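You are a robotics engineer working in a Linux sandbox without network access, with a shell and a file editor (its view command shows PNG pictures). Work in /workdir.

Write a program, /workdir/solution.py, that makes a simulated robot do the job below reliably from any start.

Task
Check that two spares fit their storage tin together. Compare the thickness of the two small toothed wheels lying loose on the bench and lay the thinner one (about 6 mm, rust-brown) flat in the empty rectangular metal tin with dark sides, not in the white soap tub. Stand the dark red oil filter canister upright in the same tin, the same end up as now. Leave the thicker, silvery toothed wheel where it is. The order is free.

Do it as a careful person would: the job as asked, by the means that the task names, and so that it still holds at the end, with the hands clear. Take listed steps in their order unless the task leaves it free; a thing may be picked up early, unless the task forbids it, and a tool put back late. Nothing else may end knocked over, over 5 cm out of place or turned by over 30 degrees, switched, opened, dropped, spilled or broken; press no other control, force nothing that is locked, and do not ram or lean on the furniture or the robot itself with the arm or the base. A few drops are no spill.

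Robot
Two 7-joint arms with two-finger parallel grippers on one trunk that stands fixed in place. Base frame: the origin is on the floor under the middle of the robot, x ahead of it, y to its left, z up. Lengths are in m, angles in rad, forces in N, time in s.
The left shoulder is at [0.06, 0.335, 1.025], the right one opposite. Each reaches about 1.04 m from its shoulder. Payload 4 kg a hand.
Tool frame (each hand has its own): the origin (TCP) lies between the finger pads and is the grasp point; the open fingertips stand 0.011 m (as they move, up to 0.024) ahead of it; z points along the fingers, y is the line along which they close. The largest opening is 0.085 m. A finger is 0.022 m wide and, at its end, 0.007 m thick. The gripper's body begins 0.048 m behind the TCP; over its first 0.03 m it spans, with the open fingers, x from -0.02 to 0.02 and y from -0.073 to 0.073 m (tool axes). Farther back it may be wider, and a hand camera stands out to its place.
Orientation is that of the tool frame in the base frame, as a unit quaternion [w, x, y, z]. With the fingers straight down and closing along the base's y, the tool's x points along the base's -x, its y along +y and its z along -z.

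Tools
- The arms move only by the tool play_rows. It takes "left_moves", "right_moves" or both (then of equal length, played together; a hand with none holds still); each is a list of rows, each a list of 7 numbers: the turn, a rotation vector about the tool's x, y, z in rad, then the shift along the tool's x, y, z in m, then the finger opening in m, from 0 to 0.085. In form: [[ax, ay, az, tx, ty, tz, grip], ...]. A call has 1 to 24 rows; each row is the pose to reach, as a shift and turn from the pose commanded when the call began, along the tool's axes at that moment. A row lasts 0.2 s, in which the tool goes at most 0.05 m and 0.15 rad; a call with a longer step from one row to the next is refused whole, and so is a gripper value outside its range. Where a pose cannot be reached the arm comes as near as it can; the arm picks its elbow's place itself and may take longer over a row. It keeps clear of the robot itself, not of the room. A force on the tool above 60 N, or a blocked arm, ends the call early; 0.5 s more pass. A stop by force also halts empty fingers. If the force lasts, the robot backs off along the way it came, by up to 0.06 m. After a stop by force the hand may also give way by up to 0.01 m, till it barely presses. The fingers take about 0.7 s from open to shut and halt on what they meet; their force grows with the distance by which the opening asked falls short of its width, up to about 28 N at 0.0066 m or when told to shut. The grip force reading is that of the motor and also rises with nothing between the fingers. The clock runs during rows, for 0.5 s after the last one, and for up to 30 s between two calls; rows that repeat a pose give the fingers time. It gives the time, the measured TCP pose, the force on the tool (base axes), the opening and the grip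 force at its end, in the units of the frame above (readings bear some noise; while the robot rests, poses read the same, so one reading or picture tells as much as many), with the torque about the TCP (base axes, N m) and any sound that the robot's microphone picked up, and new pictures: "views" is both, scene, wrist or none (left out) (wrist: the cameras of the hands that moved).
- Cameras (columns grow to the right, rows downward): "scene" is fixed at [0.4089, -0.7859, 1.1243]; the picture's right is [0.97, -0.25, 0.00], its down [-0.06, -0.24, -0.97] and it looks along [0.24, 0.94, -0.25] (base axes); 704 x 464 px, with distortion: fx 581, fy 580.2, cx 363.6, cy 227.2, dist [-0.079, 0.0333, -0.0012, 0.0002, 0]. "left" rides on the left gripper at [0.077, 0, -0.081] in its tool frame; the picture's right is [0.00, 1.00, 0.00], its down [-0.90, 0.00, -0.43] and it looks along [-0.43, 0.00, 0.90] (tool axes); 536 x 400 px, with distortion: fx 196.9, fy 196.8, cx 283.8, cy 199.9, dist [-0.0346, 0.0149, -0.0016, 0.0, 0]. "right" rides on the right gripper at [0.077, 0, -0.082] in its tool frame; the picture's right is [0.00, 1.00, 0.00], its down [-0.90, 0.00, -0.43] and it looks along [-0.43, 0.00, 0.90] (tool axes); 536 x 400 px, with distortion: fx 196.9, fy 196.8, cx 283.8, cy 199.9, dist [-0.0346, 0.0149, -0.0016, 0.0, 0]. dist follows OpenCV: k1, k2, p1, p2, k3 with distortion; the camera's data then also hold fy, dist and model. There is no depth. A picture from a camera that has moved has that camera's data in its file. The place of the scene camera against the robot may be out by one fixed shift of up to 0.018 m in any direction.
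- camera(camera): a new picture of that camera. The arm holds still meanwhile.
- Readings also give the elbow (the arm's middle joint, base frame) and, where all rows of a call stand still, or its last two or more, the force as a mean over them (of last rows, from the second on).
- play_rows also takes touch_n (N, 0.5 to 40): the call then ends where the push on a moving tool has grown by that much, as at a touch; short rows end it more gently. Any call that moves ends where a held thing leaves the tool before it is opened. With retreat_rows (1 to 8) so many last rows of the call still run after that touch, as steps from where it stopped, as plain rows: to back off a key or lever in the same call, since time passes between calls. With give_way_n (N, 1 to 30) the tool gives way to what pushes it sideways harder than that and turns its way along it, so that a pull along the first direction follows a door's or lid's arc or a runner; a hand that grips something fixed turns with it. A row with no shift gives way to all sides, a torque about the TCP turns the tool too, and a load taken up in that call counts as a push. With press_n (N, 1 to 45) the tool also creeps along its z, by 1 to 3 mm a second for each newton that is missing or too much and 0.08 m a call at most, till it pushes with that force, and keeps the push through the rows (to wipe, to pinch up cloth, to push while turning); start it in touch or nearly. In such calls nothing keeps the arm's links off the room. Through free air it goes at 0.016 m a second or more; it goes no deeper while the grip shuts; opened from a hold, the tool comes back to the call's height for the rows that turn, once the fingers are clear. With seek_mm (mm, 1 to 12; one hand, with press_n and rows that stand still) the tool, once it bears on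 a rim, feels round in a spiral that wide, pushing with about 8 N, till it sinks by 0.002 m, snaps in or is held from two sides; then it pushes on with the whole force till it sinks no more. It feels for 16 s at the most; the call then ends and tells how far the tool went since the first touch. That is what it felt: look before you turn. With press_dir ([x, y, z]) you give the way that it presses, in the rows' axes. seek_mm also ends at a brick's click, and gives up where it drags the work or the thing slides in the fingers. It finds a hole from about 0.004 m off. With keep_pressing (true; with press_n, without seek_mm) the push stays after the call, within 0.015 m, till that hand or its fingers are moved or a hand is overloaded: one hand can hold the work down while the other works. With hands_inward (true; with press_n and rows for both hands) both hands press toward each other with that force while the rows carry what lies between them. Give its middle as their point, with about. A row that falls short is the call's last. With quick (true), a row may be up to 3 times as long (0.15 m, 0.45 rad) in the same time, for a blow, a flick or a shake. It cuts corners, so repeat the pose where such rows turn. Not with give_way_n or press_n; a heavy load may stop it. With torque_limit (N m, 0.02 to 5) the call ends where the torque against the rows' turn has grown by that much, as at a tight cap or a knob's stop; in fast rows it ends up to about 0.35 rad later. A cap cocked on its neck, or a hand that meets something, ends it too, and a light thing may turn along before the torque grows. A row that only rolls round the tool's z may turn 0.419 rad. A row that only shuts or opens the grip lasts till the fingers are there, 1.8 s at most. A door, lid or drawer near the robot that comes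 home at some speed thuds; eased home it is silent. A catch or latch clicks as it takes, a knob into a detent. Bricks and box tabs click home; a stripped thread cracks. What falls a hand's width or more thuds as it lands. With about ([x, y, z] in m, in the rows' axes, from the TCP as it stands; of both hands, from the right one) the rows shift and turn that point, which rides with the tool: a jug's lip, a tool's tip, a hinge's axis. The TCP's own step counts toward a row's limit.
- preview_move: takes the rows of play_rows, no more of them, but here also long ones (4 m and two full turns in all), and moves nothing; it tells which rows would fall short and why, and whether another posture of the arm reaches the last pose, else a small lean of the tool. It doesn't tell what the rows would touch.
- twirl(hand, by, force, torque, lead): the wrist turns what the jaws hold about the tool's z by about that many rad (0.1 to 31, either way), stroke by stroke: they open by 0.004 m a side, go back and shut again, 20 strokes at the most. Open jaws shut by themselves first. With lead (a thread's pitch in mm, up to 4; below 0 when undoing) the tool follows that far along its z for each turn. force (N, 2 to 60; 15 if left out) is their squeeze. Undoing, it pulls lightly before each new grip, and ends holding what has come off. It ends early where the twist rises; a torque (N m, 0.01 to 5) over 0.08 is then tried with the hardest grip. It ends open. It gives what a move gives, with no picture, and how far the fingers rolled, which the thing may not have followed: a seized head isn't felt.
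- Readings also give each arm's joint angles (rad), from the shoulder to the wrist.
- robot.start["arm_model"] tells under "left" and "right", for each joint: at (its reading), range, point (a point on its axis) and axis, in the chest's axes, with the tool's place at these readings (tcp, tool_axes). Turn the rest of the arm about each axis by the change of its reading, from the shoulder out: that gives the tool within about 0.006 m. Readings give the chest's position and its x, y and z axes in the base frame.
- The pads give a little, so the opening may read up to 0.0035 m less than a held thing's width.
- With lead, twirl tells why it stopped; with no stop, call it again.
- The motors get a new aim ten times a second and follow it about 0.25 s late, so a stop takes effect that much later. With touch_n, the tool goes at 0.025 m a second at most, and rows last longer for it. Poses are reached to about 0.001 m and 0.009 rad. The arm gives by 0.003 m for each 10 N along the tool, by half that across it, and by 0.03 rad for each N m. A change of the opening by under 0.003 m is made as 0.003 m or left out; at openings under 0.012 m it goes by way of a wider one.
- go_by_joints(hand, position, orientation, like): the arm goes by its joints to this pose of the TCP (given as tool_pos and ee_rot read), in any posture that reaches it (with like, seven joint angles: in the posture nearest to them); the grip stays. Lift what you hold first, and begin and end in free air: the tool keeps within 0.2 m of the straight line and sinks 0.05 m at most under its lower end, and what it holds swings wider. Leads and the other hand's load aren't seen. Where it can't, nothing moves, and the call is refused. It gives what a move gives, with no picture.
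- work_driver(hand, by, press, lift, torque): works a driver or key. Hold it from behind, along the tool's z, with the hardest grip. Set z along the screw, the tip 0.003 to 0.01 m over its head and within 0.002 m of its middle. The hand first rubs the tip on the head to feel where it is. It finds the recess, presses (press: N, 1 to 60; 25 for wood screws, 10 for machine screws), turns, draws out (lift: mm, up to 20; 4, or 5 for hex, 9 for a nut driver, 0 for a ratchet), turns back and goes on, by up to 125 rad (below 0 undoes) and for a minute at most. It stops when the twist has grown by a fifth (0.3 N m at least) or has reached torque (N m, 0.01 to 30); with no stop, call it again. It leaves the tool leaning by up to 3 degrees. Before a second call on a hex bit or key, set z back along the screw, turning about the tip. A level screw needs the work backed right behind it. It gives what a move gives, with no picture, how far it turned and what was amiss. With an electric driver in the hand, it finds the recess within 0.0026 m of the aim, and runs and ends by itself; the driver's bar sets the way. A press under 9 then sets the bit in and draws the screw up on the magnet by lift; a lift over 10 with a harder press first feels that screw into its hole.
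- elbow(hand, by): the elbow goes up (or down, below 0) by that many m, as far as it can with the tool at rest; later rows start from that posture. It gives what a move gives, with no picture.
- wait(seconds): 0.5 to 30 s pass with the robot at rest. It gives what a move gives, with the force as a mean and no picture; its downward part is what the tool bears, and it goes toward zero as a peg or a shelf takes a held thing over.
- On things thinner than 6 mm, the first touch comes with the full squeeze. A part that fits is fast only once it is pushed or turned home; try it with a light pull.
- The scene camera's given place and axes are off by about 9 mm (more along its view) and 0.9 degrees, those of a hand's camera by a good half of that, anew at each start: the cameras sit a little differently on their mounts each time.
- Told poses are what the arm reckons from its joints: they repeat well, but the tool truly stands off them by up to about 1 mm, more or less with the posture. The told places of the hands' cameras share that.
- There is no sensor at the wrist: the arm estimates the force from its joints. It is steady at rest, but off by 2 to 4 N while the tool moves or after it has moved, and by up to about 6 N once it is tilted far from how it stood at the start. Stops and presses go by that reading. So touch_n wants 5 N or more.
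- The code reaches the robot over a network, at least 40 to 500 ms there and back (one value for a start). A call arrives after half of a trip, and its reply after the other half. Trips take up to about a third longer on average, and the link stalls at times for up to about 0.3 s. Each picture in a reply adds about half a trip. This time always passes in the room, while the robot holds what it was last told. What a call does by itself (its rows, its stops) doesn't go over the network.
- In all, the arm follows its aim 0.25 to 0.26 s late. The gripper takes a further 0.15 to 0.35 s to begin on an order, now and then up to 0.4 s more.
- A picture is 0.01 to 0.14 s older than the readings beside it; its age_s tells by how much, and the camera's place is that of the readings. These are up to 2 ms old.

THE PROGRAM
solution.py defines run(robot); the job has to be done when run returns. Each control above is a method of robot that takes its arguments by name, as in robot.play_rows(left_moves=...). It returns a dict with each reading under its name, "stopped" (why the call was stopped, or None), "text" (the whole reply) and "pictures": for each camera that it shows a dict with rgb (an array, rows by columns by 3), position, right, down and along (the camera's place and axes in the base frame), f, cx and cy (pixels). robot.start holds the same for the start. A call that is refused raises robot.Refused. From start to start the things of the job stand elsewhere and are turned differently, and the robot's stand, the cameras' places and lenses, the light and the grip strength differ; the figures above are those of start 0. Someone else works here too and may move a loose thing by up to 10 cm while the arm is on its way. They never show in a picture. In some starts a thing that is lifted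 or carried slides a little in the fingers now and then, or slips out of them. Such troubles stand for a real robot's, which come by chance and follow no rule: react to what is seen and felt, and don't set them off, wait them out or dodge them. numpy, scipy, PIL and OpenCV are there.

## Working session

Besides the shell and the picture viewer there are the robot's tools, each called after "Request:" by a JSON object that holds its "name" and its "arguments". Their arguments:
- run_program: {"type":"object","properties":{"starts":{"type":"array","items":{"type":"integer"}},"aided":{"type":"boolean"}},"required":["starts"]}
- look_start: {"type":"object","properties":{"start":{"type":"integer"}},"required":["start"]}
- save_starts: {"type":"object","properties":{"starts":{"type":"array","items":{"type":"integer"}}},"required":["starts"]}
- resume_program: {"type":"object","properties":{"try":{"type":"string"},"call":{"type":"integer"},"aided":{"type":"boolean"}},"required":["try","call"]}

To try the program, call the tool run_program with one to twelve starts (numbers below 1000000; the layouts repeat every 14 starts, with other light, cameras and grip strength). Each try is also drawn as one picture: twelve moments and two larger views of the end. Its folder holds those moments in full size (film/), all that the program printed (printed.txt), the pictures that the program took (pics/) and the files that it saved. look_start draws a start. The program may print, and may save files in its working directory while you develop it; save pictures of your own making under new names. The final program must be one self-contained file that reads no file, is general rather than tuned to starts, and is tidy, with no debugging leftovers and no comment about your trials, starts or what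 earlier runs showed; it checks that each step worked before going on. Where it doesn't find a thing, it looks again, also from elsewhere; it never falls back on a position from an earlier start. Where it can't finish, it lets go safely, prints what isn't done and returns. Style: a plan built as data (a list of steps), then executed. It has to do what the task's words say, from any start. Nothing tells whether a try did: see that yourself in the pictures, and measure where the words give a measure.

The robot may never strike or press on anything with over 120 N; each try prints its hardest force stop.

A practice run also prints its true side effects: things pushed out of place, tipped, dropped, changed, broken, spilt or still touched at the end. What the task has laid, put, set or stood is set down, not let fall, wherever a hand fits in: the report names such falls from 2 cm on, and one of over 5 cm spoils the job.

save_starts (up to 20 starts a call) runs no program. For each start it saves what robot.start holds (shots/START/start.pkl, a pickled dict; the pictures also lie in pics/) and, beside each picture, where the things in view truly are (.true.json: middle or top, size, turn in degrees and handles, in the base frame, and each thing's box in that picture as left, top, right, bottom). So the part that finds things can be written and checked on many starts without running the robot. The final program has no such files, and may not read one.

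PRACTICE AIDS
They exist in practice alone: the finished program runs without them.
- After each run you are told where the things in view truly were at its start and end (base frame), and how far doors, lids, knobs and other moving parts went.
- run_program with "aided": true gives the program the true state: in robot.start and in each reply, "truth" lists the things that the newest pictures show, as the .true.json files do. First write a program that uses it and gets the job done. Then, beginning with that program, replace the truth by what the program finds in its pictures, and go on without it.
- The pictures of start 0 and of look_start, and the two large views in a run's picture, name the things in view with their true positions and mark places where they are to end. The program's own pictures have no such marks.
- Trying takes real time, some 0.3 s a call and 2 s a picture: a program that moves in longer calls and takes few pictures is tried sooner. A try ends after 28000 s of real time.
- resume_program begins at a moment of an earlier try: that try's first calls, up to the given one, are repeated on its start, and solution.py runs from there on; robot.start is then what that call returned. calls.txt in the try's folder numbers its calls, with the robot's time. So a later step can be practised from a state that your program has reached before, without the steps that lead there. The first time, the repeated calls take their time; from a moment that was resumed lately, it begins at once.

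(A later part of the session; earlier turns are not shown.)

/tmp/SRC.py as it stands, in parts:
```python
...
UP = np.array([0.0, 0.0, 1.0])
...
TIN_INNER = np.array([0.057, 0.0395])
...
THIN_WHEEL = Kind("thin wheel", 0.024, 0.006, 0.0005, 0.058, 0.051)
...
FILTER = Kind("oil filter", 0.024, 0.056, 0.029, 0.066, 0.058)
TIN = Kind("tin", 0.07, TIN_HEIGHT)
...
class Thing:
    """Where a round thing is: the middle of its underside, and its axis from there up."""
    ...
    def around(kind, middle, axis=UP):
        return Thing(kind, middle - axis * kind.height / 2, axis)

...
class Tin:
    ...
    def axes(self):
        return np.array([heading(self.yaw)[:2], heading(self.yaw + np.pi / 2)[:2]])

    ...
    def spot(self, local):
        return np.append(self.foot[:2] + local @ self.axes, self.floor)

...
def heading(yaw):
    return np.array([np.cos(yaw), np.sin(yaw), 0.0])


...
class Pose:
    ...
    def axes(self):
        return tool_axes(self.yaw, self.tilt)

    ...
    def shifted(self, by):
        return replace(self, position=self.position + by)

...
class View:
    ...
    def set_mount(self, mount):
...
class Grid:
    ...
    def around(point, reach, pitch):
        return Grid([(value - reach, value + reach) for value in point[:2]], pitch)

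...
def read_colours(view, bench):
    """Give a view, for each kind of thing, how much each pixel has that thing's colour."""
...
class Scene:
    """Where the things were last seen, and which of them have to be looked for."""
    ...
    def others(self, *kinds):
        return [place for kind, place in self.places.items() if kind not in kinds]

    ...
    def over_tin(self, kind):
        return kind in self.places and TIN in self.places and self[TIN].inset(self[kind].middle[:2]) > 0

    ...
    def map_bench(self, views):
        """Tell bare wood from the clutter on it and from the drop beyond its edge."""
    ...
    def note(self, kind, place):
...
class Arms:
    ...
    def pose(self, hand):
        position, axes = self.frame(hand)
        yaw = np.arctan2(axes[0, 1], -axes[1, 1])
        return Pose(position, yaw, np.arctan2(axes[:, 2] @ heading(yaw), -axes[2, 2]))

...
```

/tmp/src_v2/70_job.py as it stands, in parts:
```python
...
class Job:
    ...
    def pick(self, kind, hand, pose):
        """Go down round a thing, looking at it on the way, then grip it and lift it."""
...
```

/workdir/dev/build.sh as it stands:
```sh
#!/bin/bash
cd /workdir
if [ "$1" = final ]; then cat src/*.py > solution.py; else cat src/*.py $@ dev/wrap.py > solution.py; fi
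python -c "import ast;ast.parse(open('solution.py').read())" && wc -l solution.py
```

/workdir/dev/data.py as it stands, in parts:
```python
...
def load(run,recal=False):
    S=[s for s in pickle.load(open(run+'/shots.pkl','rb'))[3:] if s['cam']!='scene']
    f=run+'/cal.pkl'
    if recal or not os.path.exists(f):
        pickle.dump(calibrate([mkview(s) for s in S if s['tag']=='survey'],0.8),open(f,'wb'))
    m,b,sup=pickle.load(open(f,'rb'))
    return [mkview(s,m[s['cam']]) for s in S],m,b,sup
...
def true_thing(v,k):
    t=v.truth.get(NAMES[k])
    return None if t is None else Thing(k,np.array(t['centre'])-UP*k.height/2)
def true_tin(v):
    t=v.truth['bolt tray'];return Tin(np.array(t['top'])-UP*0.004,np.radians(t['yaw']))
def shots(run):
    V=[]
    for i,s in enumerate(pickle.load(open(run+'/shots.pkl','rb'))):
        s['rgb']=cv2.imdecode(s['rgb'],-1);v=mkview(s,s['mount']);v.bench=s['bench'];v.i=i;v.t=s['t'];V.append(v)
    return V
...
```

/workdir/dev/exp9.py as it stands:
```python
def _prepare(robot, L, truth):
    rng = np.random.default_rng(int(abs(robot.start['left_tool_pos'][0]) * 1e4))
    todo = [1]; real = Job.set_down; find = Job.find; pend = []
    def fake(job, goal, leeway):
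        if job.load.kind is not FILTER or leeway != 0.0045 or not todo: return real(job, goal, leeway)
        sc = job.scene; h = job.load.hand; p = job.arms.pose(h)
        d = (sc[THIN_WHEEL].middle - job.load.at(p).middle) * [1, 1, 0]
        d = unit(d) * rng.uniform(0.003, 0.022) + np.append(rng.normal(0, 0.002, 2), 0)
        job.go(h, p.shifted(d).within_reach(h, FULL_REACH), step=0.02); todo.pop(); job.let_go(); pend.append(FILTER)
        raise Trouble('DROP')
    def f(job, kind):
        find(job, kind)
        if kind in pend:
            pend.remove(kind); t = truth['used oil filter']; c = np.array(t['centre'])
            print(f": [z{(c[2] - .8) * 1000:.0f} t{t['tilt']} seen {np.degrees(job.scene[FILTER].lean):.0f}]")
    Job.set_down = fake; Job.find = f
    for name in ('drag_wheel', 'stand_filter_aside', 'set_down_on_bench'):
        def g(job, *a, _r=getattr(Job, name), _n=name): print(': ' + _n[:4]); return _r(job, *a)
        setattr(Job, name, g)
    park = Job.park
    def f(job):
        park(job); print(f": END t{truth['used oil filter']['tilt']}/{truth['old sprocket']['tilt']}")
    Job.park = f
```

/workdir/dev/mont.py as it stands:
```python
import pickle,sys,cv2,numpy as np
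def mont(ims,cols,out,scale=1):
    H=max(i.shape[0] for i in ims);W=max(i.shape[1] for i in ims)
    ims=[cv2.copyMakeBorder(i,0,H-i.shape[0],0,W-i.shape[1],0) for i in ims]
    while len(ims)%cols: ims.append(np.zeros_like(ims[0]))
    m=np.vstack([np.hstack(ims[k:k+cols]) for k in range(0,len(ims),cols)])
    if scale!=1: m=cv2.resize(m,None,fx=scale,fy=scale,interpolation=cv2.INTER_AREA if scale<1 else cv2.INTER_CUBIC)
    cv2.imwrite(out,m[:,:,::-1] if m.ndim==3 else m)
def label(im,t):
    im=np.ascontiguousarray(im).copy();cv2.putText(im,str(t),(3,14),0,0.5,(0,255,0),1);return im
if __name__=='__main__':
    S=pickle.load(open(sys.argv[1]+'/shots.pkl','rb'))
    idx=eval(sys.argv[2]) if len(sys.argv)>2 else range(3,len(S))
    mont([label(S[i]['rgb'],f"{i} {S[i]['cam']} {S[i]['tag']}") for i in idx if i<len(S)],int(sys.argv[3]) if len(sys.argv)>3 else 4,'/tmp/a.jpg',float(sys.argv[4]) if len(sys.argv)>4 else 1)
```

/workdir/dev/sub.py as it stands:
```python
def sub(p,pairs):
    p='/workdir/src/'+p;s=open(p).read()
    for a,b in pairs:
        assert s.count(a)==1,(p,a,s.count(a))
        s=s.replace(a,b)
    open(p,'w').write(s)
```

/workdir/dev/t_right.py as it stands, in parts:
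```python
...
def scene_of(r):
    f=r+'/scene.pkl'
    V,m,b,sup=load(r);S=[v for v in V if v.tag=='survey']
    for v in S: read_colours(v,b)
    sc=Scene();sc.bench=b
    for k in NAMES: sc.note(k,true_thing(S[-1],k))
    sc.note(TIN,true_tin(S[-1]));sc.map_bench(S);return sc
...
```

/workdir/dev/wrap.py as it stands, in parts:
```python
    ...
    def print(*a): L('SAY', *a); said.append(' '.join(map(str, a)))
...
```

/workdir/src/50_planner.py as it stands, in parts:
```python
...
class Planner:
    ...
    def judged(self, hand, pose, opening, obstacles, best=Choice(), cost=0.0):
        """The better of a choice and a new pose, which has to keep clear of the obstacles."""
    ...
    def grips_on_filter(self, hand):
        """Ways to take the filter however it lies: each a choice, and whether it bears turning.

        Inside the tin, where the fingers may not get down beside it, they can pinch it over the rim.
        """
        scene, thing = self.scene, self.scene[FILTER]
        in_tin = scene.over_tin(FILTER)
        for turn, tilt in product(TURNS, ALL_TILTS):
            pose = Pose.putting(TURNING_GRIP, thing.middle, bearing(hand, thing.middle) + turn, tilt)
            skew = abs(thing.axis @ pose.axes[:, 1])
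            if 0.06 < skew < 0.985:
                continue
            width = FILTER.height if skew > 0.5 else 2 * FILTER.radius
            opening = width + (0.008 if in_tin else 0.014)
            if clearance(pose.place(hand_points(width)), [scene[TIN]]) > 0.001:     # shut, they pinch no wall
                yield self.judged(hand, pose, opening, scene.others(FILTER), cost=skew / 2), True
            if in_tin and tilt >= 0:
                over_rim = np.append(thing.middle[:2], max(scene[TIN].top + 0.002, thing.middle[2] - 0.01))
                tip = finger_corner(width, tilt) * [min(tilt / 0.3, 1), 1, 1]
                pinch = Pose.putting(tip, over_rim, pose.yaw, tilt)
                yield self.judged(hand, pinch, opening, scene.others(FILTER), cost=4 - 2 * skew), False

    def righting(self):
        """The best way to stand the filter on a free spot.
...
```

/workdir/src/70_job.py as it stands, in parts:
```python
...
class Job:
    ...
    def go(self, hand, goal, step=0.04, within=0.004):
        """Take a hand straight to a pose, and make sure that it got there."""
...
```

Request:
{"name": "run_program", "arguments": {"starts": [56,57,58,59,60,61,62,63,64,65,66,69], "aided": true}}

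```text
start 56: the program ran to its end; ended at 271 s after 133 calls; force stops 0; side effects: none; picture: runs/032_start56/film.png
truly, at the start (base frame, m): old sprocket middle [0.607, -0.265, 0.803], turned -174.0 degrees; bolt tray top [0.73, -0.19, 0.804], turned -111.0 degrees; used oil filter middle [0.732, 0.123, 0.828], turned 56.0 degrees; gear wheel middle [0.65, -0.07, 0.806], turned -90.0 degrees
truly, at the end (base frame, m): old sprocket middle [0.723, -0.209, 0.807], turned -151.0 degrees; used oil filter middle [0.751, -0.164, 0.832], turned 34.0 degrees; tin of bolts middle [0.731, -0.189, 0.814], turned -111.0 degrees
truly, parts that move: left bench drawer slides from 0 (shut) to 330 (open) mm: 0 at the start, 0 to 0 on the way, 0 at the end; fourteenth length of the rear tyre bead turns from 0 (shut) to 85 (open) degrees: -0 at the start, -0 to -0 on the way, -0 at the end; fifteenth length of the rear tyre bead turns from 0 (shut) to 85 (open) degrees: -0 at the start, -0 to -0 on the way, -0 at the end; thirteenth length of the rear tyre bead turns from 0 (shut) to 85 (open) degrees: -0 at the start, -0 to -0 on the way, -0 at the end; twelfth length of the rear tyre bead turns from 0 (shut) to 85 (open) degrees: -0 at the start, -0 to -0 on the way, -0 at the end; new inner tube valve pin slides from 0 (shut) to 2 (open) mm: -0 at the start, -0 to -0 on the way, -0 at the end; right bench drawer slides from 0 (shut) to 330 (open) mm: 0 at the start, 0 to 0 on the way, 0 at the end
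t=270 views=52 J J  6/12 mm. F moved. DROP. [z35 t9 seen 9] stan set_ END t0/0 DONE

start 57: the program ran to its end; ended at 316 s after 155 calls; force stops 0; side effects: none; picture: runs/032_start57/film.png
truly, at the start (base frame, m): old sprocket middle [0.632, -0.217, 0.803], turned -34.0 degrees; bolt tray top [0.757, 0.074, 0.804], turned -83.0 degrees; used oil filter middle [0.627, 0.304, 0.828], turned 11.0 degrees; gear wheel middle [0.65, -0.02, 0.806], turned -90.0 degrees; tin of bolts middle [0.757, 0.074, 0.814], turned -83.0 degrees
truly, at the end (base frame, m): old sprocket middle [0.77, 0.06, 0.807], turned -34.0 degrees; bolt tray top [0.755, 0.076, 0.804], turned -83.0 degrees; used oil filter middle [0.74, 0.104, 0.832], turned 22.0 degrees; thirteenth length of the rear tyre bead middle [0.917, 0.454, 0.898], turned to -0.0 degrees (shut 0.0, open 85.0); twelfth length of the rear tyre bead middle [0.917, 0.545, 0.898], turned to -0.0 degrees (shut 0.0, open 85.0)
truly, parts that move: left bench drawer slides from 0 (shut) to 330 (open) mm: 0 at the start, 0 to 0 on the way, 0 at the end; thirteenth length of the rear tyre bead turns from 0 (shut) to 85 (open) degrees: -0 at the start, -0 to -0 on the way, -0 at the end; twelfth length of the rear tyre bead turns from 0 (shut) to 85 (open) degrees: -0 at the start, -0 to -0 on the way, -0 at the end; fourteenth length of the rear tyre bead turns from 0 (shut) to 85 (open) degrees: -0 at the start, -0 to -0 on the way, -0 at the end; fifteenth length of the rear tyre bead turns from 0 (shut) to 85 (open) degrees: -0 at the start, -0 to -0 on the way, -0 at the end; eleventh length of the rear tyre bead turns from 0 (shut) to 85 (open) degrees: -0 at the start, -0 to -0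 on the way, -0 at the end; right bench drawer slides from 0 (shut) to 330 (open) mm: 0 at the start, 0 to 0 on the way, 0 at the end
t=316 views=56 J J  7/12 mm. W moved. DROP. [z35 t9 seen 0] F slipped. set_ END t0/0 DONE

start 58: the program ran to its end; ended at 251 s after 124 calls; force stops 0; side effects: none; picture: runs/032_start58/film.png
truly, at the start (base frame, m): old sprocket middle [0.703, -0.165, 0.803], turned 159.0 degrees; bolt tray top [0.852, -0.054, 0.804], turned 180.0 degrees; used oil filter middle [0.892, 0.289, 0.828], turned 49.0 degrees
truly, at the end (base frame, m): old sprocket middle [0.871, -0.05, 0.807], turned -165.0 degrees; bolt tray top [0.851, -0.055, 0.804], turned 180.0 degrees; used oil filter middle [0.823, -0.066, 0.832], turned 19.0 degrees
truly, parts that move: left bench drawer slides from 0 (shut) to 330 (open) mm: 0 at the start, 0 to 0 on the way, 0 at the end; thirteenth length of the rear tyre bead turns from 0 (shut) to 85 (open) degrees: -0 at the start, -0 to -0 on the way, -0 at the end; fourteenth length of the rear tyre bead turns from 0 (shut) to 85 (open) degrees: -0 at the start, -0 to -0 on the way, -0 at the end; twelfth length of the rear tyre bead turns from 0 (shut) to 85 (open) degrees: -0 at the start, -0 to -0 on the way, -0 at the end; fifteenth length of the rear tyre bead turns from 0 (shut) to 85 (open) degrees: -0 at the start, -0 to -0 on the way, -0 at the end; sixteenth length of the rear tyre bead turns from 0 (shut) to 85 (open) degrees: -0 at the start, -0 to -0 on the way, -0 at the end; right bench drawer slides from 0 (shut) to 330 (open) mm: 0 at the start, 0 to 0 on the way, 0 at the end
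t=251 views=48 J J  5/12 mm. DROP. [z40 t51 seen 110] stan set_ END t0/0 DONE

start 59: the program ran to its end; ended at 299 s after 183 calls; force stops 0; side effects: none; picture: runs/032_start59/film.png
truly, at the start (base frame, m): old sprocket middle [0.72, -0.18, 0.803], turned -100.0 degrees; bolt tray top [0.847, 0.239, 0.804], turned -175.0 degrees; used oil filter middle [0.771, 0.098, 0.828], turned -160.0 degrees
truly, at the end (base frame, m): old sprocket middle [0.866, 0.236, 0.807], turned -124.0 degrees; bolt tray top [0.845, 0.24, 0.804], turned -175.0 degrees; used oil filter middle [0.816, 0.249, 0.832], turned -163.0 degrees
truly, parts that move: left bench drawer slides from 0 (shut) to 330 (open) mm: 0 at the start, 0 to 0 on the way, 0 at the end; thirteenth length of the rear tyre bead turns from 0 (shut) to 85 (open) degrees: -0 at the start, -0 to -0 on the way, -0 at the end; fourteenth length of the rear tyre bead turns from 0 (shut) to 85 (open) degrees: -0 at the start, -0 to -0 on the way, -0 at the end; twelfth length of the rear tyre bead turns from 0 (shut) to 85 (open) degrees: -0 at the start, -0 to -0 on the way, -0 at the end; fifteenth length of the rear tyre bead turns from 0 (shut) to 85 (open) degrees: -0 at the start, -0 to -0 on the way, -0 at the end
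t=299 views=70 J J  6/12 mm. W slipped. W moved. DROP. [z36 t12 seen 13] stan F slid in the fingers. stan set_ END t0/0 DONE

start 60: the program ran to its end; ended at 221 s after 119 calls; force stops 0; side effects: none; picture: runs/032_start60/film.png
truly, at the start (base frame, m): old sprocket middle [0.742, -0.289, 0.803], turned 31.0 degrees; bolt tray top [0.822, 0.093, 0.804], turned 85.0 degrees; used oil filter middle [0.809, 0.241, 0.828], turned 94.0 degrees
truly, at the end (base frame, m): old sprocket middle [0.835, 0.076, 0.807], turned 26.0 degrees; used oil filter middle [0.814, 0.122, 0.832], turned 86.0 degrees
truly, parts that move: left bench drawer slides from 0 (shut) to 330 (open) mm: 0 at the start, 0 to 0 on the way, 0 at the end; thirteenth length of the rear tyre bead turns from 0 (shut) to 85 (open) degrees: -0 at the start, -0 to -0 on the way, -0 at the end; right bench drawer slides from 0 (shut) to 330 (open) mm: 0 at the start, 0 to 0 on the way, 0 at the end
t=220 views=45 J J  6/12 mm. DROP. [z32 t0 seen 0] set_ END t0/0 DONE

start 61: the program ran to its end; ended at 261 s after 154 calls; force stops 0; side effects: none; picture: runs/032_start61/film.png
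truly, at the start (base frame, m): old sprocket middle [0.655, -0.367, 0.803], turned -119.0 degrees; bolt tray top [0.771, -0.052, 0.804], turned -49.0 degrees; used oil filter middle [0.673, 0.167, 0.828], turned -9.0 degrees; gear wheel middle [0.65, -0.07, 0.806], turned -90.0 degrees; tin of bolts middle [0.771, -0.052, 0.814], turned -49.0 degrees
truly, at the end (base frame, m): old sprocket middle [0.771, -0.033, 0.807], turned -84.0 degrees; bolt tray top [0.771, -0.052, 0.804], turned -49.0 degrees; used oil filter middle [0.782, -0.082, 0.832], turned -32.0 degrees; thirteenth length of the rear tyre bead middle [0.917, 0.404, 0.898], turned to -0.0 degrees (shut 0.0, open 85.0)
truly, parts that move: left bench drawer slides from 0 (shut) to 330 (open) mm: 0 at the start, 0 to 0 on the way, 0 at the end; fourteenth length of the rear tyre bead turns from 0 (shut) to 85 (open) degrees: -0 at the start, -0 to -0 on the way, -0 at the end; fifteenth length of the rear tyre bead turns from 0 (shut) to 85 (open) degrees: -0 at the start, -0 to -0 on the way, -0 at the end; sixteenth length of the rear tyre bead turns from 0 (shut) to 85 (open) degrees: -0 at the start, -0 to -0 on the way, -0 at the end; thirteenth length of the rear tyre bead turns from 0 (shut) to 85 (open) degrees: -0 at the start, -0 to -0 on the way, -0 at the end; twelfth length of the rear tyre bead turns from 0 (shut) to 85 (open) degrees: -0 at the start, -0 to -0 on the way, -0 at the end; right bench drawer slides from 0 (shut) to 330 (open) mm: 0 at the start, 0 to 0 on the way, 0 at the end
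t=261 views=58 J J  7/13 mm. W slipped. F slipped. DROP. [z35 t8 seen 0] set_ END t0/0 DONE

start 62: the program ran to its end; ended at 366 s after 168 calls; force stops 0; side effects: junk filter tipped; picture: runs/032_start62/film.png
truly, at the start (base frame, m): old sprocket middle [0.723, -0.316, 0.803], turned 171.0 degrees; bolt tray top [0.808, 0.12, 0.804], turned 122.0 degrees; used oil filter middle [0.863, 0.242, 0.828], turned -137.0 degrees; gear wheel middle [0.7, -0.12, 0.806], turned -90.0 degrees
truly, at the end (base frame, m): old sprocket middle [0.812, 0.139, 0.807], turned -148.0 degrees; bolt tray top [0.808, 0.119, 0.804], turned 122.0 degrees; used oil filter middle [0.811, 0.079, 0.84], turned -148.0 degrees; gear wheel middle [0.7, -0.12, 0.806], turned -90.0 degrees
truly, parts that move: thirteenth length of the rear tyre bead turns from 0 (shut) to 85 (open) degrees: -0 at the start, -0 to -0 on the way, -0 at the end; fourteenth length of the rear tyre bead turns from 0 (shut) to 85 (open) degrees: -0 at the start, -0 to -0 on the way, -0 at the end; left bench drawer slides from 0 (shut) to 330 (open) mm: 0 at the start, 0 to 0 on the way, 0 at the end; twelfth length of the rear tyre bead turns from 0 (shut) to 85 (open) degrees: -0 at the start, -0 to -0 on the way, -0 at the end; fifteenth length of the rear tyre bead turns from 0 (shut) to 85 (open) degrees: -0 at the start, -0 to -0 on the way, -0 at the end; sixteenth length of the rear tyre bead turns from 0 (shut) to 85 (open) degrees: -0 at the start, -0 to -0 on the way, -0 at the end; right bench drawer slides from 0 (shut) to 330 (open) mm: 0 at the start, 0 to 0 on the way, 0 at the end
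t=366 views=76 J J  7/12 mm. DROP. [z40 t52 seen 53] stan no hand can get at F. stan no hand can get at F. stan no hand can get at F. stan no hand can get at F. stan no hand can get at F. stan no hand can get at F. stan no hand can get at F. stan no hand can get at F. stan no hand can get at F. stan no hand can get at F. stan no hand can get at F. stan no hand can get at F. stan no hand can get at F. stan no hand can get at F. stan no hand can get at F. stan no hand can get at F. END t52/0 Not done: have the filter standing; stand the filter upright in the tin; see both in the tin together.

start 63: the program ran to its end; ended at 266 s after 152 calls; force stops 0; side effects: none; picture: runs/032_start63/film.png
truly, at the start (base frame, m): old sprocket middle [0.733, -0.237, 0.803], turned 122.0 degrees; bolt tray top [0.812, -0.056, 0.804], turned -4.0 degrees; used oil filter middle [0.838, 0.216, 0.828], turned 11.0 degrees
truly, at the end (base frame, m): old sprocket middle [0.791, -0.055, 0.807], turned 151.0 degrees; bolt tray top [0.813, -0.056, 0.804], turned -4.0 degrees; used oil filter middle [0.842, -0.047, 0.832], turned -27.0 degrees
truly, parts that move: left bench drawer slides from 0 (shut) to 330 (open) mm: 0 at the start, 0 to 0 on the way, 0 at the end; fourteenth length of the rear tyre bead turns from 0 (shut) to 85 (open) degrees: -0 at the start, -0 to -0 on the way, -0 at the end; thirteenth length of the rear tyre bead turns from 0 (shut) to 85 (open) degrees: -0 at the start, -0 to -0 on the way, -0 at the end; fifteenth length of the rear tyre bead turns from 0 (shut) to 85 (open) degrees: -0 at the start, -0 to -0 on the way, -0 at the end
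t=266 views=57 J J  7/12 mm. DROP. [z32 t0 seen 0] set_ F could not be set down in the tin. set_ END t0/0 DONE

start 64: the program ran to its end; ended at 233 s after 117 calls; force stops 0; side effects: none; picture: runs/032_start64/film.png
truly, at the start (base frame, m): old sprocket middle [0.808, -0.338, 0.803], turned -19.0 degrees; bolt tray top [0.838, -0.016, 0.804], turned 79.0 degrees; used oil filter middle [0.69, 0.086, 0.828], turned -61.0 degrees
truly, at the end (base frame, m): old sprocket middle [0.847, -0.033, 0.807], turned -24.0 degrees; bolt tray top [0.837, -0.013, 0.804], turned 79.0 degrees; used oil filter middle [0.833, 0.018, 0.832], turned -40.0 degrees; gear wheel middle [0.7, -0.12, 0.806], turned -90.0 degrees
truly, parts that move: thirteenth length of the rear tyre bead turns from 0 (shut) to 85 (open) degrees: -0 at the start, -0 to -0 on the way, -0 at the end; left bench drawer slides from 0 (shut) to 330 (open) mm: 0 at the start, 0 to 0 on the way, 0 at the end; fourteenth length of the rear tyre bead turns from 0 (shut) to 85 (open) degrees: -0 at the start, -0 to -0 on the way, -0 at the end; twelfth length of the rear tyre bead turns from 0 (shut) to 85 (open) degrees: -0 at the start, -0 to -0 on the way, -0 at the end; fifteenth length of the rear tyre bead turns from 0 (shut) to 85 (open) degrees: -0 at the start, -0 to -0 on the way, -0 at the end; sixteenth length of the rear tyre bead turns from 0 (shut) to 85 (open) degrees: -0 at the start, -0 to -0 on the way, -0 at the end
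t=233 views=45 J J  6/12 mm. DROP. [z32 t0 seen 0] set_ END t0/0 DONE

start 65: the program ran to its end; ended at 551 s after 327 calls; force stops 0; side effects: none; picture: runs/032_start65/film.png
truly, at the start (base frame, m): old sprocket middle [0.892, -0.347, 0.803], turned 133.0 degrees; bolt tray top [0.767, -0.003, 0.804], turned -83.0 degrees; used oil filter middle [0.852, 0.114, 0.828], turned 167.0 degrees
truly, at the end (base frame, m): old sprocket middle [0.757, -0.021, 0.807], turned 149.0 degrees; used oil filter middle [0.776, 0.026, 0.832], turned 2.0 degrees
truly, parts that move: thirteenth length of the rear tyre bead turns from 0 (shut) to 85 (open) degrees: -0 at the start, -0 to -0 on the way, -0 at the end; left bench drawer slides from 0 (shut) to 330 (open) mm: 0 at the start, 0 to 0 on the way, 0 at the end; fourteenth length of the rear tyre bead turns from 0 (shut) to 85 (open) degrees: -0 at the start, -0 to -0 on the way, -0 at the end; twelfth length of the rear tyre bead turns from 0 (shut) to 85 (open) degrees: -0 at the start, -0 to -0 on the way, -0 at the end; fifteenth length of the rear tyre bead turns from 0 (shut) to 85 (open) degrees: -0 at the start, -0 to -0 on the way, -0 at the end; new inner tube valve pin slides from 0 (shut) to 2 (open) mm: -0 at the start, -0 to -0 on the way, -0 at the end; right bench drawer slides from 0 (shut) to 330 (open) mm: 0 at the start, 0 to 0 on the way, 0 at the end
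t=551 views=126 J J  6/12 mm. W slipped. W slipped. F slipped. stan set_ stan F slipped. stan set_ F slipped. F slipped. DROP. [z36 t11 seen 12] stan set_ F slipped. F slipped. F slipped. END t0/0 DONE

start 66: the program ran to its end; ended at 227 s after 119 calls; force stops 0; side effects: none; picture: runs/032_start66/film.png
truly, at the start (base frame, m): old sprocket middle [0.89, -0.285, 0.803], turned -92.0 degrees; bolt tray top [0.881, 0.062, 0.804], turned -122.0 degrees; used oil filter middle [0.833, 0.321, 0.828], turned 11.0 degrees
truly, at the end (base frame, m): old sprocket middle [0.866, 0.036, 0.807], turned -37.0 degrees; bolt tray top [0.881, 0.061, 0.804], turned -122.0 degrees; used oil filter middle [0.901, 0.079, 0.832], turned -26.0 degrees
truly, parts that move: fourteenth length of the rear tyre bead turns from 0 (shut) to 85 (open) degrees: -0 at the start, -0 to -0 on the way, -0 at the end; left bench drawer slides from 0 (shut) to 330 (open) mm: 0 at the start, 0 to 0 on the way, 0 at the end; thirteenth length of the rear tyre bead turns from 0 (shut) to 85 (open) degrees: -0 at the start, -0 to -0 on the way, -0 at the end; fifteenth length of the rear tyre bead turns from 0 (shut) to 85 (open) degrees: -0 at the start, -0 to -0 on the way, -0 at the end; sixteenth length of the rear tyre bead turns from 0 (shut) to 85 (open) degrees: -0 at the start, -0 to -0 on the way, -0 at the end; right bench drawer slides from 0 (shut) to 330 (open) mm: 0 at the start, 0 to 0 on the way, 0 at the end; twelfth length of the rear tyre bead turns from 0 (shut) to 85 (open) degrees: -0 at the start, -0 to -0 on the way, -0 at the end
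t=227 views=45 J J  6/12 mm. DROP. [z32 t0 seen 0] set_ END t0/0 DONE

start 69: the program ran to its end; ended at 314 s after 167 calls; force stops 0; side effects: none; picture: runs/032_start69/film.png
truly, at the start (base frame, m): old sprocket middle [0.72, -0.342, 0.803], turned -111.0 degrees; bolt tray top [0.677, 0.04, 0.804], turned -6.0 degrees; used oil filter middle [0.682, 0.228, 0.828], turned -33.0 degrees; tin of bolts middle [0.677, 0.04, 0.814], turned -6.0 degrees; gear wheel middle [0.7, -0.07, 0.806], turned -90.0 degrees
truly, at the end (base frame, m): old sprocket middle [0.696, 0.038, 0.807], turned -66.0 degrees; bolt tray top [0.676, 0.038, 0.804], turned -5.0 degrees; used oil filter middle [0.645, 0.032, 0.832], turned 171.0 degrees
truly, parts that move: left bench drawer slides from 0 (shut) to 330 (open) mm: 0 at the start, 0 to 0 on the way, 0 at the end; twelfth length of the rear tyre bead turns from 0 (shut) to 85 (open) degrees: -0 at the start, -0 to -0 on the way, -0 at the end; thirteenth length of the rear tyre bead turns from 0 (shut) to 85 (open) degrees: -0 at the start, -0 to -0 on the way, -0 at the end; fourteenth length of the rear tyre bead turns from 0 (shut) to 85 (open) degrees: -0 at the start, -0 to -0 on the way, -0 at the end; right bench drawer slides from 0 (shut) to 330 (open) mm: 0 at the start, 0 to 0 on the way, 0 at the end; fifteenth length of the rear tyre bead turns from 0 (shut) to 85 (open) degrees: -0 at the start, -0 to -0 on the way, -0 at the end; eleventh length of the rear tyre bead turns from 0 (shut) to 85 (open) degrees: -0 at the start, -0 to -0 on the way, -0 at the end
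t=314 views=63 J J  6/13 mm. W moved. DROP. [z37 t66 seen 116] stan set_ stan set_ END t0/0 DONE
```

```bash
cd /workdir && grep -n "DROP" -A 22 runs/032_start62/log.txt | cut -c1-170 | head -40; sed -n 1,60p dev/t_right.py; python3 - <<'E'
import pickle,cv2,numpy as np
s=pickle.load(open('/workdir/runs/032_start62/shots.pkl','rb'))
ims=[cv2.imdecode(d['rgb'],1)[60:340,128:448,::-1] for d in s[-3:]]
cv2.imwrite('/workdir/dev/m62.png',cv2.resize(np.hstack(ims),None,fx=1.5,fy=1.5))
E
```

```text
95: 157.2 SAY Trying to stand the filter upright in the tin: DROP.
96- 159.2 find/inspect/travel left 5 [0.7404 0.0691 0.9244] [-16.8  35.9] w 0.0851 F [-0.3, -0.5, -0.9] str 0.570 q [ 0.26  0.74 -0.24  1.39  0.51  0.44 -0.49] 
97- 159.2 VIEW 26 find/inspect
98- 161.6 find/inspect/travel left 5 [0.7752 0.1843 0.9235] [-16.7  36. ] w 0.0851 F [-1.2, 0.7, -0.7] str 0.570 q [-0.04  0.77 -0.39  1.38  0.46  0.43 -0.23] 
99- 161.6 VIEW 27 find/inspect
100- 161.6    SEEN tin [0.8081 0.1203 0.8147] match 0.38 yaw 121.5 err [0.1 1.3 0.7] 0
101- 161.6    SEEN oil filter [0.8108 0.0802 0.8392] match 0.91 lean 53 err [-0.2  1.2 -0.8] 52
102- 161.6    SEEN thin wheel [0.8115 0.1403 0.8072] match 0.73 lean 0 err [-0.5  1.3  0.2] 0
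103- 161.6 SAY : [z40 t52 seen 53]
104- 167.0 right_filter/inspect/travel left 5 [0.7198 0.1106 0.9234] [-18.6  50.3] w 0.0851 F [-1.6, 1.2, -0.9] str 0.469 q [ 0.42  0.65  0.15  1.79  0.43 -0.19 -0.47] 
105- 167.0 VIEW 28 right_filter/inspect
106- 169.9 right_filter/inspect/travel left 7 [0.7545 0.0041 0.93  ] [-18.8  22.8] w 0.0851 F [-1.7, -0.5, -0.2] str 0.678 q [ 0.44  0.94 -0.04  0.82  0.1   0.99 -0.17] 
107- 169.9 VIEW 29 right_filter/inspect
108- 172.6 right_filter/inspect/travel left 7 [0.8119 0.1752 0.9299] [-18.8  22.8] w 0.0851 F [-0.8, -0.3, -1.4] str 0.677 q [ 0.13  0.95 -0.12  0.81  0.05  0.99  0.12] 
109- 172.6 VIEW 30 right_filter/inspect
110- 172.6    SEEN tin [0.8085 0.1198 0.8147] match 0.42 yaw 121.5 err [0.5 0.8 0.7] 0
111- 172.6    SEEN oil filter [0.811  0.0798 0.8401] match 0.90 lean 52 err [-0.   0.8  0.1] 52
112- 172.6    SEEN thin wheel [0.8123 0.1403 0.8072] match 0.73 lean 0 err [0.3 1.3 0.2] 0
113- 172.6 SAY : stan
114- 172.6 SAY Trying to have the filter standing: no hand can get at the oil filter.
115- 179.3 right_filter/inspect/travel left 6 [0.7201 0.1108 0.9236] [-18.6  50.5] w 0.0851 F [-0.6, 0.9, -1.4] str 0.468 q [ 0.32  0.65  0.01  1.79  0.04 -0.18 -0.03] 
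116- 179.3 VIEW 31 right_filter/inspect
117- 182.2 right_filter/inspect/travel left 7 [0.7544 0.0033 0.9298] [-18.8  22.6] w 0.0851 F [-1.9, 0.1, -0.3] str 0.679 q [ 0.48  0.94  0.07  0.82 -0.02  1.   -0.12] 
from data import *
from multiprocessing import Pool
def scene_of(r):
    f=r+'/scene.pkl'
    V,m,b,sup=load(r);S=[v for v in V if v.tag=='survey']
    for v in S: read_colours(v,b)
    sc=Scene();sc.bench=b
    for k in NAMES: sc.note(k,true_thing(S[-1],k))
    sc.note(TIN,true_tin(S[-1]));sc.map_bench(S);return sc
def do(r):
    sc=scene_of(r);P=Planner(sc);tin=sc[TIN];rng=np.random.default_rng(len(r)+int(tin.yaw*100)%1000);out=[]
    sc.places[THIN_WHEEL]=Thing(THIN_WHEEL,tin.spot(np.array([0.027,0])))
    for trial in range(5):
        if trial<1:
            w=rng.integers(4);d=tin.yaw+w*np.pi/2+rng.uniform(-.4,.4);c=tin.foot+heading(d)*(TIN_OUTER[w%2]+rng.uniform(.035,.07))+UP*.024;ax=heading(d+rng.uniform(-.3,.3));tag='out'
        elif trial<4:
            c=tin.spot(rng.uniform(-1,1,2)*[.032,.011])+UP*.028;ax=heading(rng.uniform(0,6.3));tag='in'
        else:
            c=tin.foot+heading(tin.yaw)*.11+UP*.028;ax=-UP;tag='down'
        sc.places[FILTER]=Thing.around(FILTER,c,ax);seq=[];t0=time.time()
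        for k in range(5):
            T=P.righting();th=sc[FILTER]
            if T.cost==np.inf:
                seq.append('INFEASIBLE');break
            a=T.place.axes@(th.axis@T.pick.pose.axes);h=T.pick.hand
            seq.append(f"{h[0]} c{T.cost:.1f} w{T.pick.opening*1000:.0f} ({np.degrees(T.pick.pose.yaw-bearing(h,th.middle)):.0f},{np.degrees(T.pick.pose.tilt):.0f})->({np.degrees(T.place.yaw-bearing(h,T.place.position)):.0f},{np.degrees(T.place.tilt):.0f})")
            if a[2]>.9: break
            m=T.place.place(TURNING_GRIP);sc.places[FILTER]=Thing.around(FILTER,m-UP*.004,unit(a*[1,1,0]))
        out.append(f"{r[9:]:8}{tag:4} "+' | '.join(seq)+f' {(time.time()-t0)/len(seq):.1f}s')
    return [f"spots {[np.round(P.free_spot(FILTER,[h])[:2],2).tolist() for h in SIDE]} {P.free_spot(FILTER)[:2]} tin {np.round(tin.foot[:2],2)} {np.degrees(tin.yaw):.0f}"]+out
if __name__=='__main__':
    for o in Pool(2).map(do,RUNS[1:7]): print('\n'.join(o))
```

View /workdir/dev/m62.png

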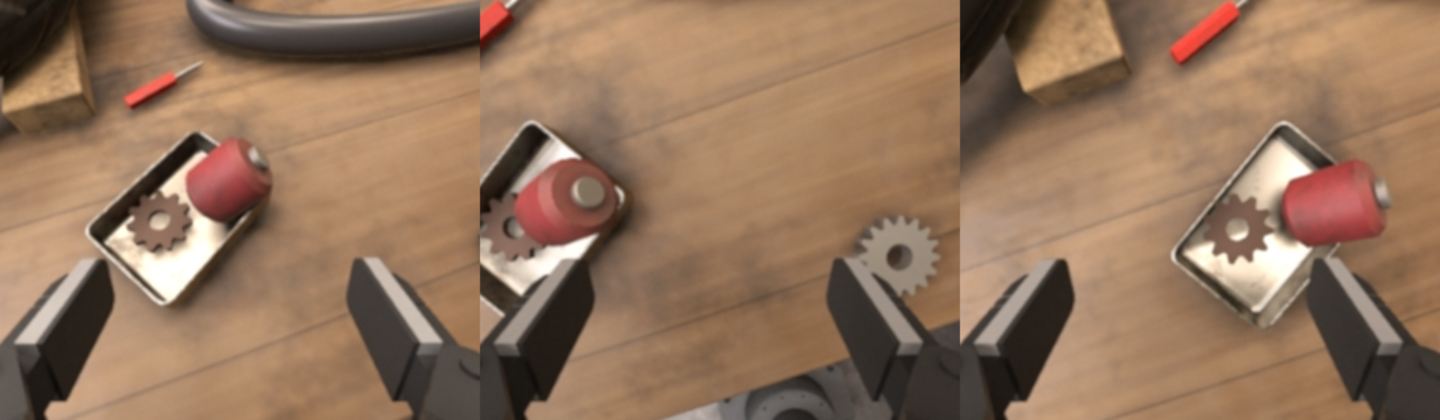

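```bash
cd /workdir/dev && cat data.py && nproc && cat > t_lean.py <<'E'
from t_right import *
def do(r):
    sc=scene_of(r);P=Planner(sc);tin=sc[TIN];rng=np.random.default_rng(5);out=[];t0=time.time()
    for trial in range(12):
        e=rng.choice([-1,1]);sc.places[THIN_WHEEL]=Thing(THIN_WHEEL,tin.spot(np.array([-e*0.02,rng.uniform(-.012,.012)])))
        if trial<9:
            a=rng.uniform(-1.9,1.9);d=np.array([e*np.cos(a),np.sin(a)]);p=np.array([e*.02,0.0])
            while np.min(TIN_INNER-np.abs(p))>0.008: p+=d*0.0005
            c=tin.spot(p)+UP*.036;ax=np.append(d@tin.axes,0)*np.sin(.9)+UP*np.cos(.9)
        else:
            c=tin.spot(np.array([e*rng.uniform(.01,.028),rng.uniform(-.01,.01)]))+UP*.026;ax=heading(rng.uniform(0,6.3))
        sc.places[FILTER]=Thing.around(FILTER,c,ax);T=P.righting()
        out.append('  X' if T.cost==np.inf else '%3.0f'%T.cost)
    return f"{r[9:]:10} {np.round(tin.foot[:2],2)} "+' '.join(out)+' %.1fs'%((time.time()-t0)/12)
if __name__=='__main__':
    import glob
    for o in Pool(4).map(do,sorted(glob.glob('/workdir/runs/032_*'))): print(o)
E
cd .. && dev/build.sh final && cd dev && time python3 t_lean.py
```

```text
import sys,glob,pickle,time,os
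sys.path.insert(0,'/workdir/dev')
from mont import mont,label
src=''.join(open(f).read() for f in sorted(glob.glob('/workdir/src/*.py')))
exec(compile(src,'SRC','exec'),globals())
open('/tmp/SRC.py','w').write(src)
RUNS=['runs/007_start0','runs/007_start10']+sorted(glob.glob('runs/009_start*'),key=lambda s:int(s.split('start')[1]))
def mkview(s,mount=None):
    v=View(s['cam'],s,s['p'],s['R'],s['open'],np.zeros(6) if mount is None else mount);v.tag=s['tag'];v.truth=s['truth'];return v
def load(run,recal=False):
    S=[s for s in pickle.load(open(run+'/shots.pkl','rb'))[3:] if s['cam']!='scene']
    f=run+'/cal.pkl'
    if recal or not os.path.exists(f):
        pickle.dump(calibrate([mkview(s) for s in S if s['tag']=='survey'],0.8),open(f,'wb'))
    m,b,sup=pickle.load(open(f,'rb'))
    return [mkview(s,m[s['cam']]) for s in S],m,b,sup
NAMES={THIN_WHEEL:'old sprocket',THICK_WHEEL:'gear wheel',FILTER:'used oil filter'}
def true_thing(v,k):
    t=v.truth.get(NAMES[k])
    return None if t is None else Thing(k,np.array(t['centre'])-UP*k.height/2)
def true_tin(v):
    t=v.truth['bolt tray'];return Tin(np.array(t['top'])-UP*0.004,np.radians(t['yaw']))
def shots(run):
    V=[]
    for i,s in enumerate(pickle.load(open(run+'/shots.pkl','rb'))):
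        s['rgb']=cv2.imdecode(s['rgb'],-1);v=mkview(s,s['mount']);v.bench=s['bench'];v.i=i;v.t=s['t'];V.append(v)
    return V
def pairs(run):
    V=shots(run);out=[];i=8
    while i+1<len(V):
        if not any(w in V[i].tag for w in('aim','watch','survey')): out.append(V[i:i+2]);i+=2
        else: i+=1
    return out
def crop(v,p,half=70,scale=2):
    x,y=np.int32(v.project(np.array(p)));im=cv2.copyMakeBorder(np.uint8(v.rgb),200,200,200,200,0)
    x=np.clip(x,-100,636);y=np.clip(y,-100,500)
    return cv2.resize(im[y+200-half:y+200+half,x+200-half:x+200+half],None,fx=scale,fy=scale,interpolation=cv2.INTER_CUBIC),np.array([x-half,y-half])
def groups(run):
    V=shots(run);out=[];log=open(run+'/log.txt').read().splitlines();cur=[]
    for l in log:
        w=l.split()
        if len(w)>2 and w[1]=='VIEW': cur.append(V[int(w[2])])
        elif len(w)>1 and w[1] in('SEEN','MISSING','SAY') or 'aim' in l or (cur and ('watch' in cur[-1].tag or 'aim' in cur[-1].tag)):
            if cur: out.append(cur)
            cur=[]
    return out
2
1710 solution.pymultiprocessing.pool.RemoteTraceback: 
"""
Traceback (most recent call last):
  File "/workdir/dev/t_lean.py", line 3, in do
    sc=scene_of(r);P=Planner(sc);tin=sc[TIN];rng=np.random.default_rng(5);out=[];t0=time.time()
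  File "/workdir/dev/t_right.py", line 5, in scene_of
    V,m,b,sup=load(r);S=[v for v in V if v.tag=='survey']
              ~~~~^^^
  File "/workdir/dev/data.py", line 14, in load
    pickle.dump(calibrate([mkview(s) for s in S if s['tag']=='survey'],0.8),open(f,'wb'))
                           ~~~~~~^^^
  File "/workdir/dev/data.py", line 9, in mkview
    v=View(s['cam'],s,s['p'],s['R'],s['open'],np.zeros(6) if mount is None else mount);v.tag=s['tag'];v.truth=s['truth'];return v
  File "SRC", line 297, in __init__
  File "SRC", line 306, in set_mount
IndexError: too many indices for array: array is 1-dimensional, but 2 were indexed
"""

The above exception was the direct cause of the following exception:

Traceback (most recent call last):
  File "/workdir/dev/t_lean.py", line 17, in <module>
    for o in Pool(4).map(do,sorted(glob.glob('/workdir/runs/032_*'))): print(o)
             ~~~~~~~~~~~^^^^^^^^^^^^^^^^^^^^^^^^^^^^^^^^^^^^^^^^^^^^^
IndexError: too many indices for array: array is 1-dimensional, but 2 were indexed

real	0m1.251s
user	0m0.767s
sys	0m0.394s
```

```bash
cd /workdir/dev && python3 - <<'E'
s=open('t_lean.py').read()
s=s.replace("def do(r):","""def scene_of(r):
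    V=shots(r);S=V[:8];b=V[9].bench
    for v in S: v.set_mount(pickle.load(open(r+'/shots.pkl','rb'))[9]['mount']*0);read_colours(v,b)
    sc=Scene();sc.bench=b
    for k in NAMES:
        t=true_thing(S[-1],k)
        if t: sc.note(k,t)
    sc.note(TIN,true_tin(S[-1]));sc.map_bench(S);return sc
def do(r):""").replace('Pool(4)','Pool(2)')
open('t_lean.py','w').write(s)
E
time python3 t_lean.py
```

```text
runs/032_start56 [ 0.73 -0.19]   3  10   3   3   3   2   3  10   2  12  12  11 0.7s
runs/032_start57 [0.76 0.07]  12   3   3  13  11  17   6   3  17  12  11  11 0.8s
runs/032_start58 [ 0.85 -0.05]   4   X   X  34  37   X   4   X   X  12  17  12 0.6s
runs/032_start59 [0.85 0.24]   4   X   X   X  37   X   4   X   X  12  16  12 0.6s
runs/032_start60 [0.82 0.09]   X  11  12   2  39  34   X  12  33  12  12  11 0.6s
runs/032_start61 [ 0.77 -0.05]  12  10  10  13  33  16  12   3  37  11  11  12 0.7s
runs/032_start62 [0.81 0.12]  11  12  12   3  37  33   4  12  11  11  12  12 0.7s
runs/032_start63 [ 0.81 -0.06]  12  34  38  37  33   X  12  34  38  12  12   3 0.7s
runs/032_start64 [ 0.84 -0.02]   X  12  12  33   X  33   X  12  33  12  12   8 0.7s
runs/032_start65 [ 0.77 -0.  ]  13   3   3  13  34  18  13   3  37  12  12  12 0.6s
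runs/032_start66 [0.88 0.06]   4  33  34  38   X  37   4  33  37  12  12  12 0.6s
runs/032_start69 [0.68 0.04]   2   3   2   2  10   3   2   3   3  12  11   3 0.7s
real	0m54.434s
user	1m37.625s
sys	0m1.539s
```

```bash
cd /workdir/dev && python3 - <<'E'
from sub import sub
sub('50_planner.py', [
('''        Inside the tin, where the fingers may not get down beside it, they can pinch it over the rim.
        """''','''        Inside the tin, where the fingers may not get down beside it, they can pinch it over the rim.
        As a last resort they come askew, and slew it round as they shut.
        """'''),
('''            if 0.06 < skew < 0.985:
                continue
            width = FILTER.height if skew > 0.5 else 2 * FILTER.radius
            opening = width + (0.008 if in_tin else 0.014)
''','''            if 0.5 < skew < 0.985:
                continue
            width = FILTER.height if skew > 0.5 else 2 * FILTER.radius
            slew = skew if 0.06 < skew < 0.5 else 0.0
            opening = width + 0.038 * slew + (0.008 if in_tin else 0.014)
'''),
('''                yield self.judged(hand, pose, opening, scene.others(FILTER), cost=skew / 2), True
''','''                yield self.judged(hand, pose, opening, others, cost=skew / 2 + 400 * slew), True
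'''),
('''                yield self.judged(hand, pinch, opening, scene.others(FILTER), cost=4 - 2 * skew), False
''','''                yield self.judged(hand, pinch, opening, others, cost=4 - 2 * skew + 400 * slew), False
'''),
('''        in_tin = scene.over_tin(FILTER)
''','''        in_tin, others = scene.over_tin(FILTER), scene.others(FILTER)
'''),
])
E
python3 - <<'E'
import numpy as np
for s in (.06,.1,.2,.3,.4,.5):
    c=np.sqrt(1-s*s); print(s, 'whole body %.1f'%(48*c+48*s), 'pad %.1f'%((48+22*s)/c), 'opening in tin %.1f'%(48+38*s+8), 'release outside %.1f'%(48+38*s+18))
E
time python3 t_lean.py
```

```text
0.06 whole body 50.8 pad 49.4 opening in tin 58.3 release outside 68.3
0.1 whole body 52.6 pad 50.5 opening in tin 59.8 release outside 69.8
0.2 whole body 56.6 pad 53.5 opening in tin 63.6 release outside 73.6
0.3 whole body 60.2 pad 57.2 opening in tin 67.4 release outside 77.4
0.4 whole body 63.2 pad 62.0 opening in tin 71.2 release outside 81.2
0.5 whole body 65.6 pad 68.1 opening in tin 75.0 release outside 85.0
runs/032_start56 [ 0.73 -0.19]   3  10   3   3   3   2   3  10   2  12  12  11 1.0s
runs/032_start57 [0.76 0.07]  12   3   3  13  11  17   6   3  17  12  11  11 1.0s
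runs/032_start58 [ 0.85 -0.05]   4  79  90  34  37  81   4  87  59  12  17  12 0.8s
runs/032_start59 [0.85 0.24]   4 141  95  86  37 104   4 133 124  12  16  12 0.8s
runs/032_start60 [0.82 0.09]  93  11  12   2  39  34 101  12  33  12  12  11 0.8s
runs/032_start61 [ 0.77 -0.05]  12  10  10  13  33  16  12   3  37  11  11  12 0.9s
runs/032_start62 [0.81 0.12]  11  12  12   3  37  33   4  12  11  11  12  12 0.9s
runs/032_start63 [ 0.81 -0.06]  12  34  38  37  33  78  12  34  38  12  12   3 0.8s
runs/032_start64 [ 0.84 -0.02]  95  12  12  33 107  33  45  12  33  12  12   8 0.8s
runs/032_start65 [ 0.77 -0.  ]  13   3   3  13  34  18  13   3  37  12  12  12 0.8s
runs/032_start66 [0.88 0.06]   4  33  34  38 133  37   4  32  37  12  12  12 0.7s
runs/032_start69 [0.68 0.04]   2   3   2   2  10   3   2   3   3  12  11   3 1.0s
real	1m9.437s
user	2m6.387s
sys	0m1.564s
```

```bash
cd /workdir && dev/build.sh && awk '$2>154 && $2<163' runs/032_start62/calls.txt
```

```text
1771 solution.py
66 155.6 s play_rows
67 157.2 s play_rows
68 159.2 s play_rows
69 159.6 s camera
70 161.6 s play_rows
71 162.0 s camera
```

Request:
{"name": "resume_program", "arguments": {"try": "032_start62", "call": 69, "aided": true}}

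```text
start 62: the program ran to its end; ended at 324 s after 49 calls; force stops 0; side effects: junk filter tipped; picture: runs/033_start62/film.png
truly, at the start (base frame, m): old sprocket middle [0.723, -0.316, 0.803], turned 171.0 degrees; bolt tray top [0.808, 0.12, 0.804], turned 122.0 degrees; used oil filter middle [0.863, 0.242, 0.828], turned -137.0 degrees; gear wheel middle [0.7, -0.12, 0.806], turned -90.0 degrees
truly, at the end (base frame, m): old sprocket middle [0.812, 0.139, 0.807], turned -148.0 degrees; bolt tray top [0.808, 0.119, 0.804], turned 122.0 degrees; used oil filter middle [0.811, 0.079, 0.84], turned -148.0 degrees; gear wheel middle [0.7, -0.12, 0.806], turned -90.0 degrees
truly, parts that move: thirteenth length of the rear tyre bead turns from 0 (shut) to 85 (open) degrees: -0 at the start, -0 to -0 on the way, -0 at the end; fourteenth length of the rear tyre bead turns from 0 (shut) to 85 (open) degrees: -0 at the start, -0 to -0 on the way, -0 at the end; left bench drawer slides from 0 (shut) to 330 (open) mm: 0 at the start, 0 to 0 on the way, 0 at the end; twelfth length of the rear tyre bead turns from 0 (shut) to 85 (open) degrees: -0 at the start, -0 to -0 on the way, -0 at the end; fifteenth length of the rear tyre bead turns from 0 (shut) to 85 (open) degrees: -0 at the start, -0 to -0 on the way, -0 at the end; sixteenth length of the rear tyre bead turns from 0 (shut) to 85 (open) degrees: -0 at the start, -0 to -0 on the way, -0 at the end; right bench drawer slides from 0 (shut) to 330 (open) mm: 0 at the start, 0 to 0 on the way, 0 at the end; eleventh length of the rear tyre bead turns from 0 (shut) to 85 (open) degrees: -0 at the start, -0 to -0 on the way, -0 at the end
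t=324 views=32 Not done: find the tin, the wheels and the filter; see that the brown wheel is the thinner one; see where the tin is; have the filter standing; lay the thin wheel flat in the tin; leave room beside the wheel; stand the filter upright in the tin; see both in the tin together.
```

```bash
cd /workdir && python3 - <<'E'
s=open('dev/exp9.py').read()
s=s.replace("todo = [1];","todo = [1, 1, 1];").replace("rng.uniform(0.003, 0.022)","rng.uniform(0.002, 0.009)")
s=s.replace("""            print(f": [z""","""            if t['tilt'] > 30: todo.clear(); force.append(1)
            print(f": [z""").replace("pend = []","pend = []; force = []")
s=s.replace("""        job.go(h, p.shifted(d)""","""        job.go(h, p.shifted(d + UP * 0.006)""")
s+='''    grips = Planner.grips_on_filter; right = Planner.righting
    def f(P, hand):
        for c, firm in grips(P, hand):
            if not force or (c.pose is not None and 0.22 < abs(P.scene[FILTER].axis @ c.pose.axes[:, 1]) < 0.5): yield c, firm
    def g(P):
        T = right(P)
        if force:
            force.clear(); print(': skew%.2f' % abs(P.scene[FILTER].axis @ T.pick.pose.axes[:, 1]) if T.pick else ': none')
        return T
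    Planner.grips_on_filter = f; Planner.righting = g
'''
open('dev/exp10.py','w').write(s)
E
dev/build.sh dev/exp10.py
```

```text
1807 solution.py
```

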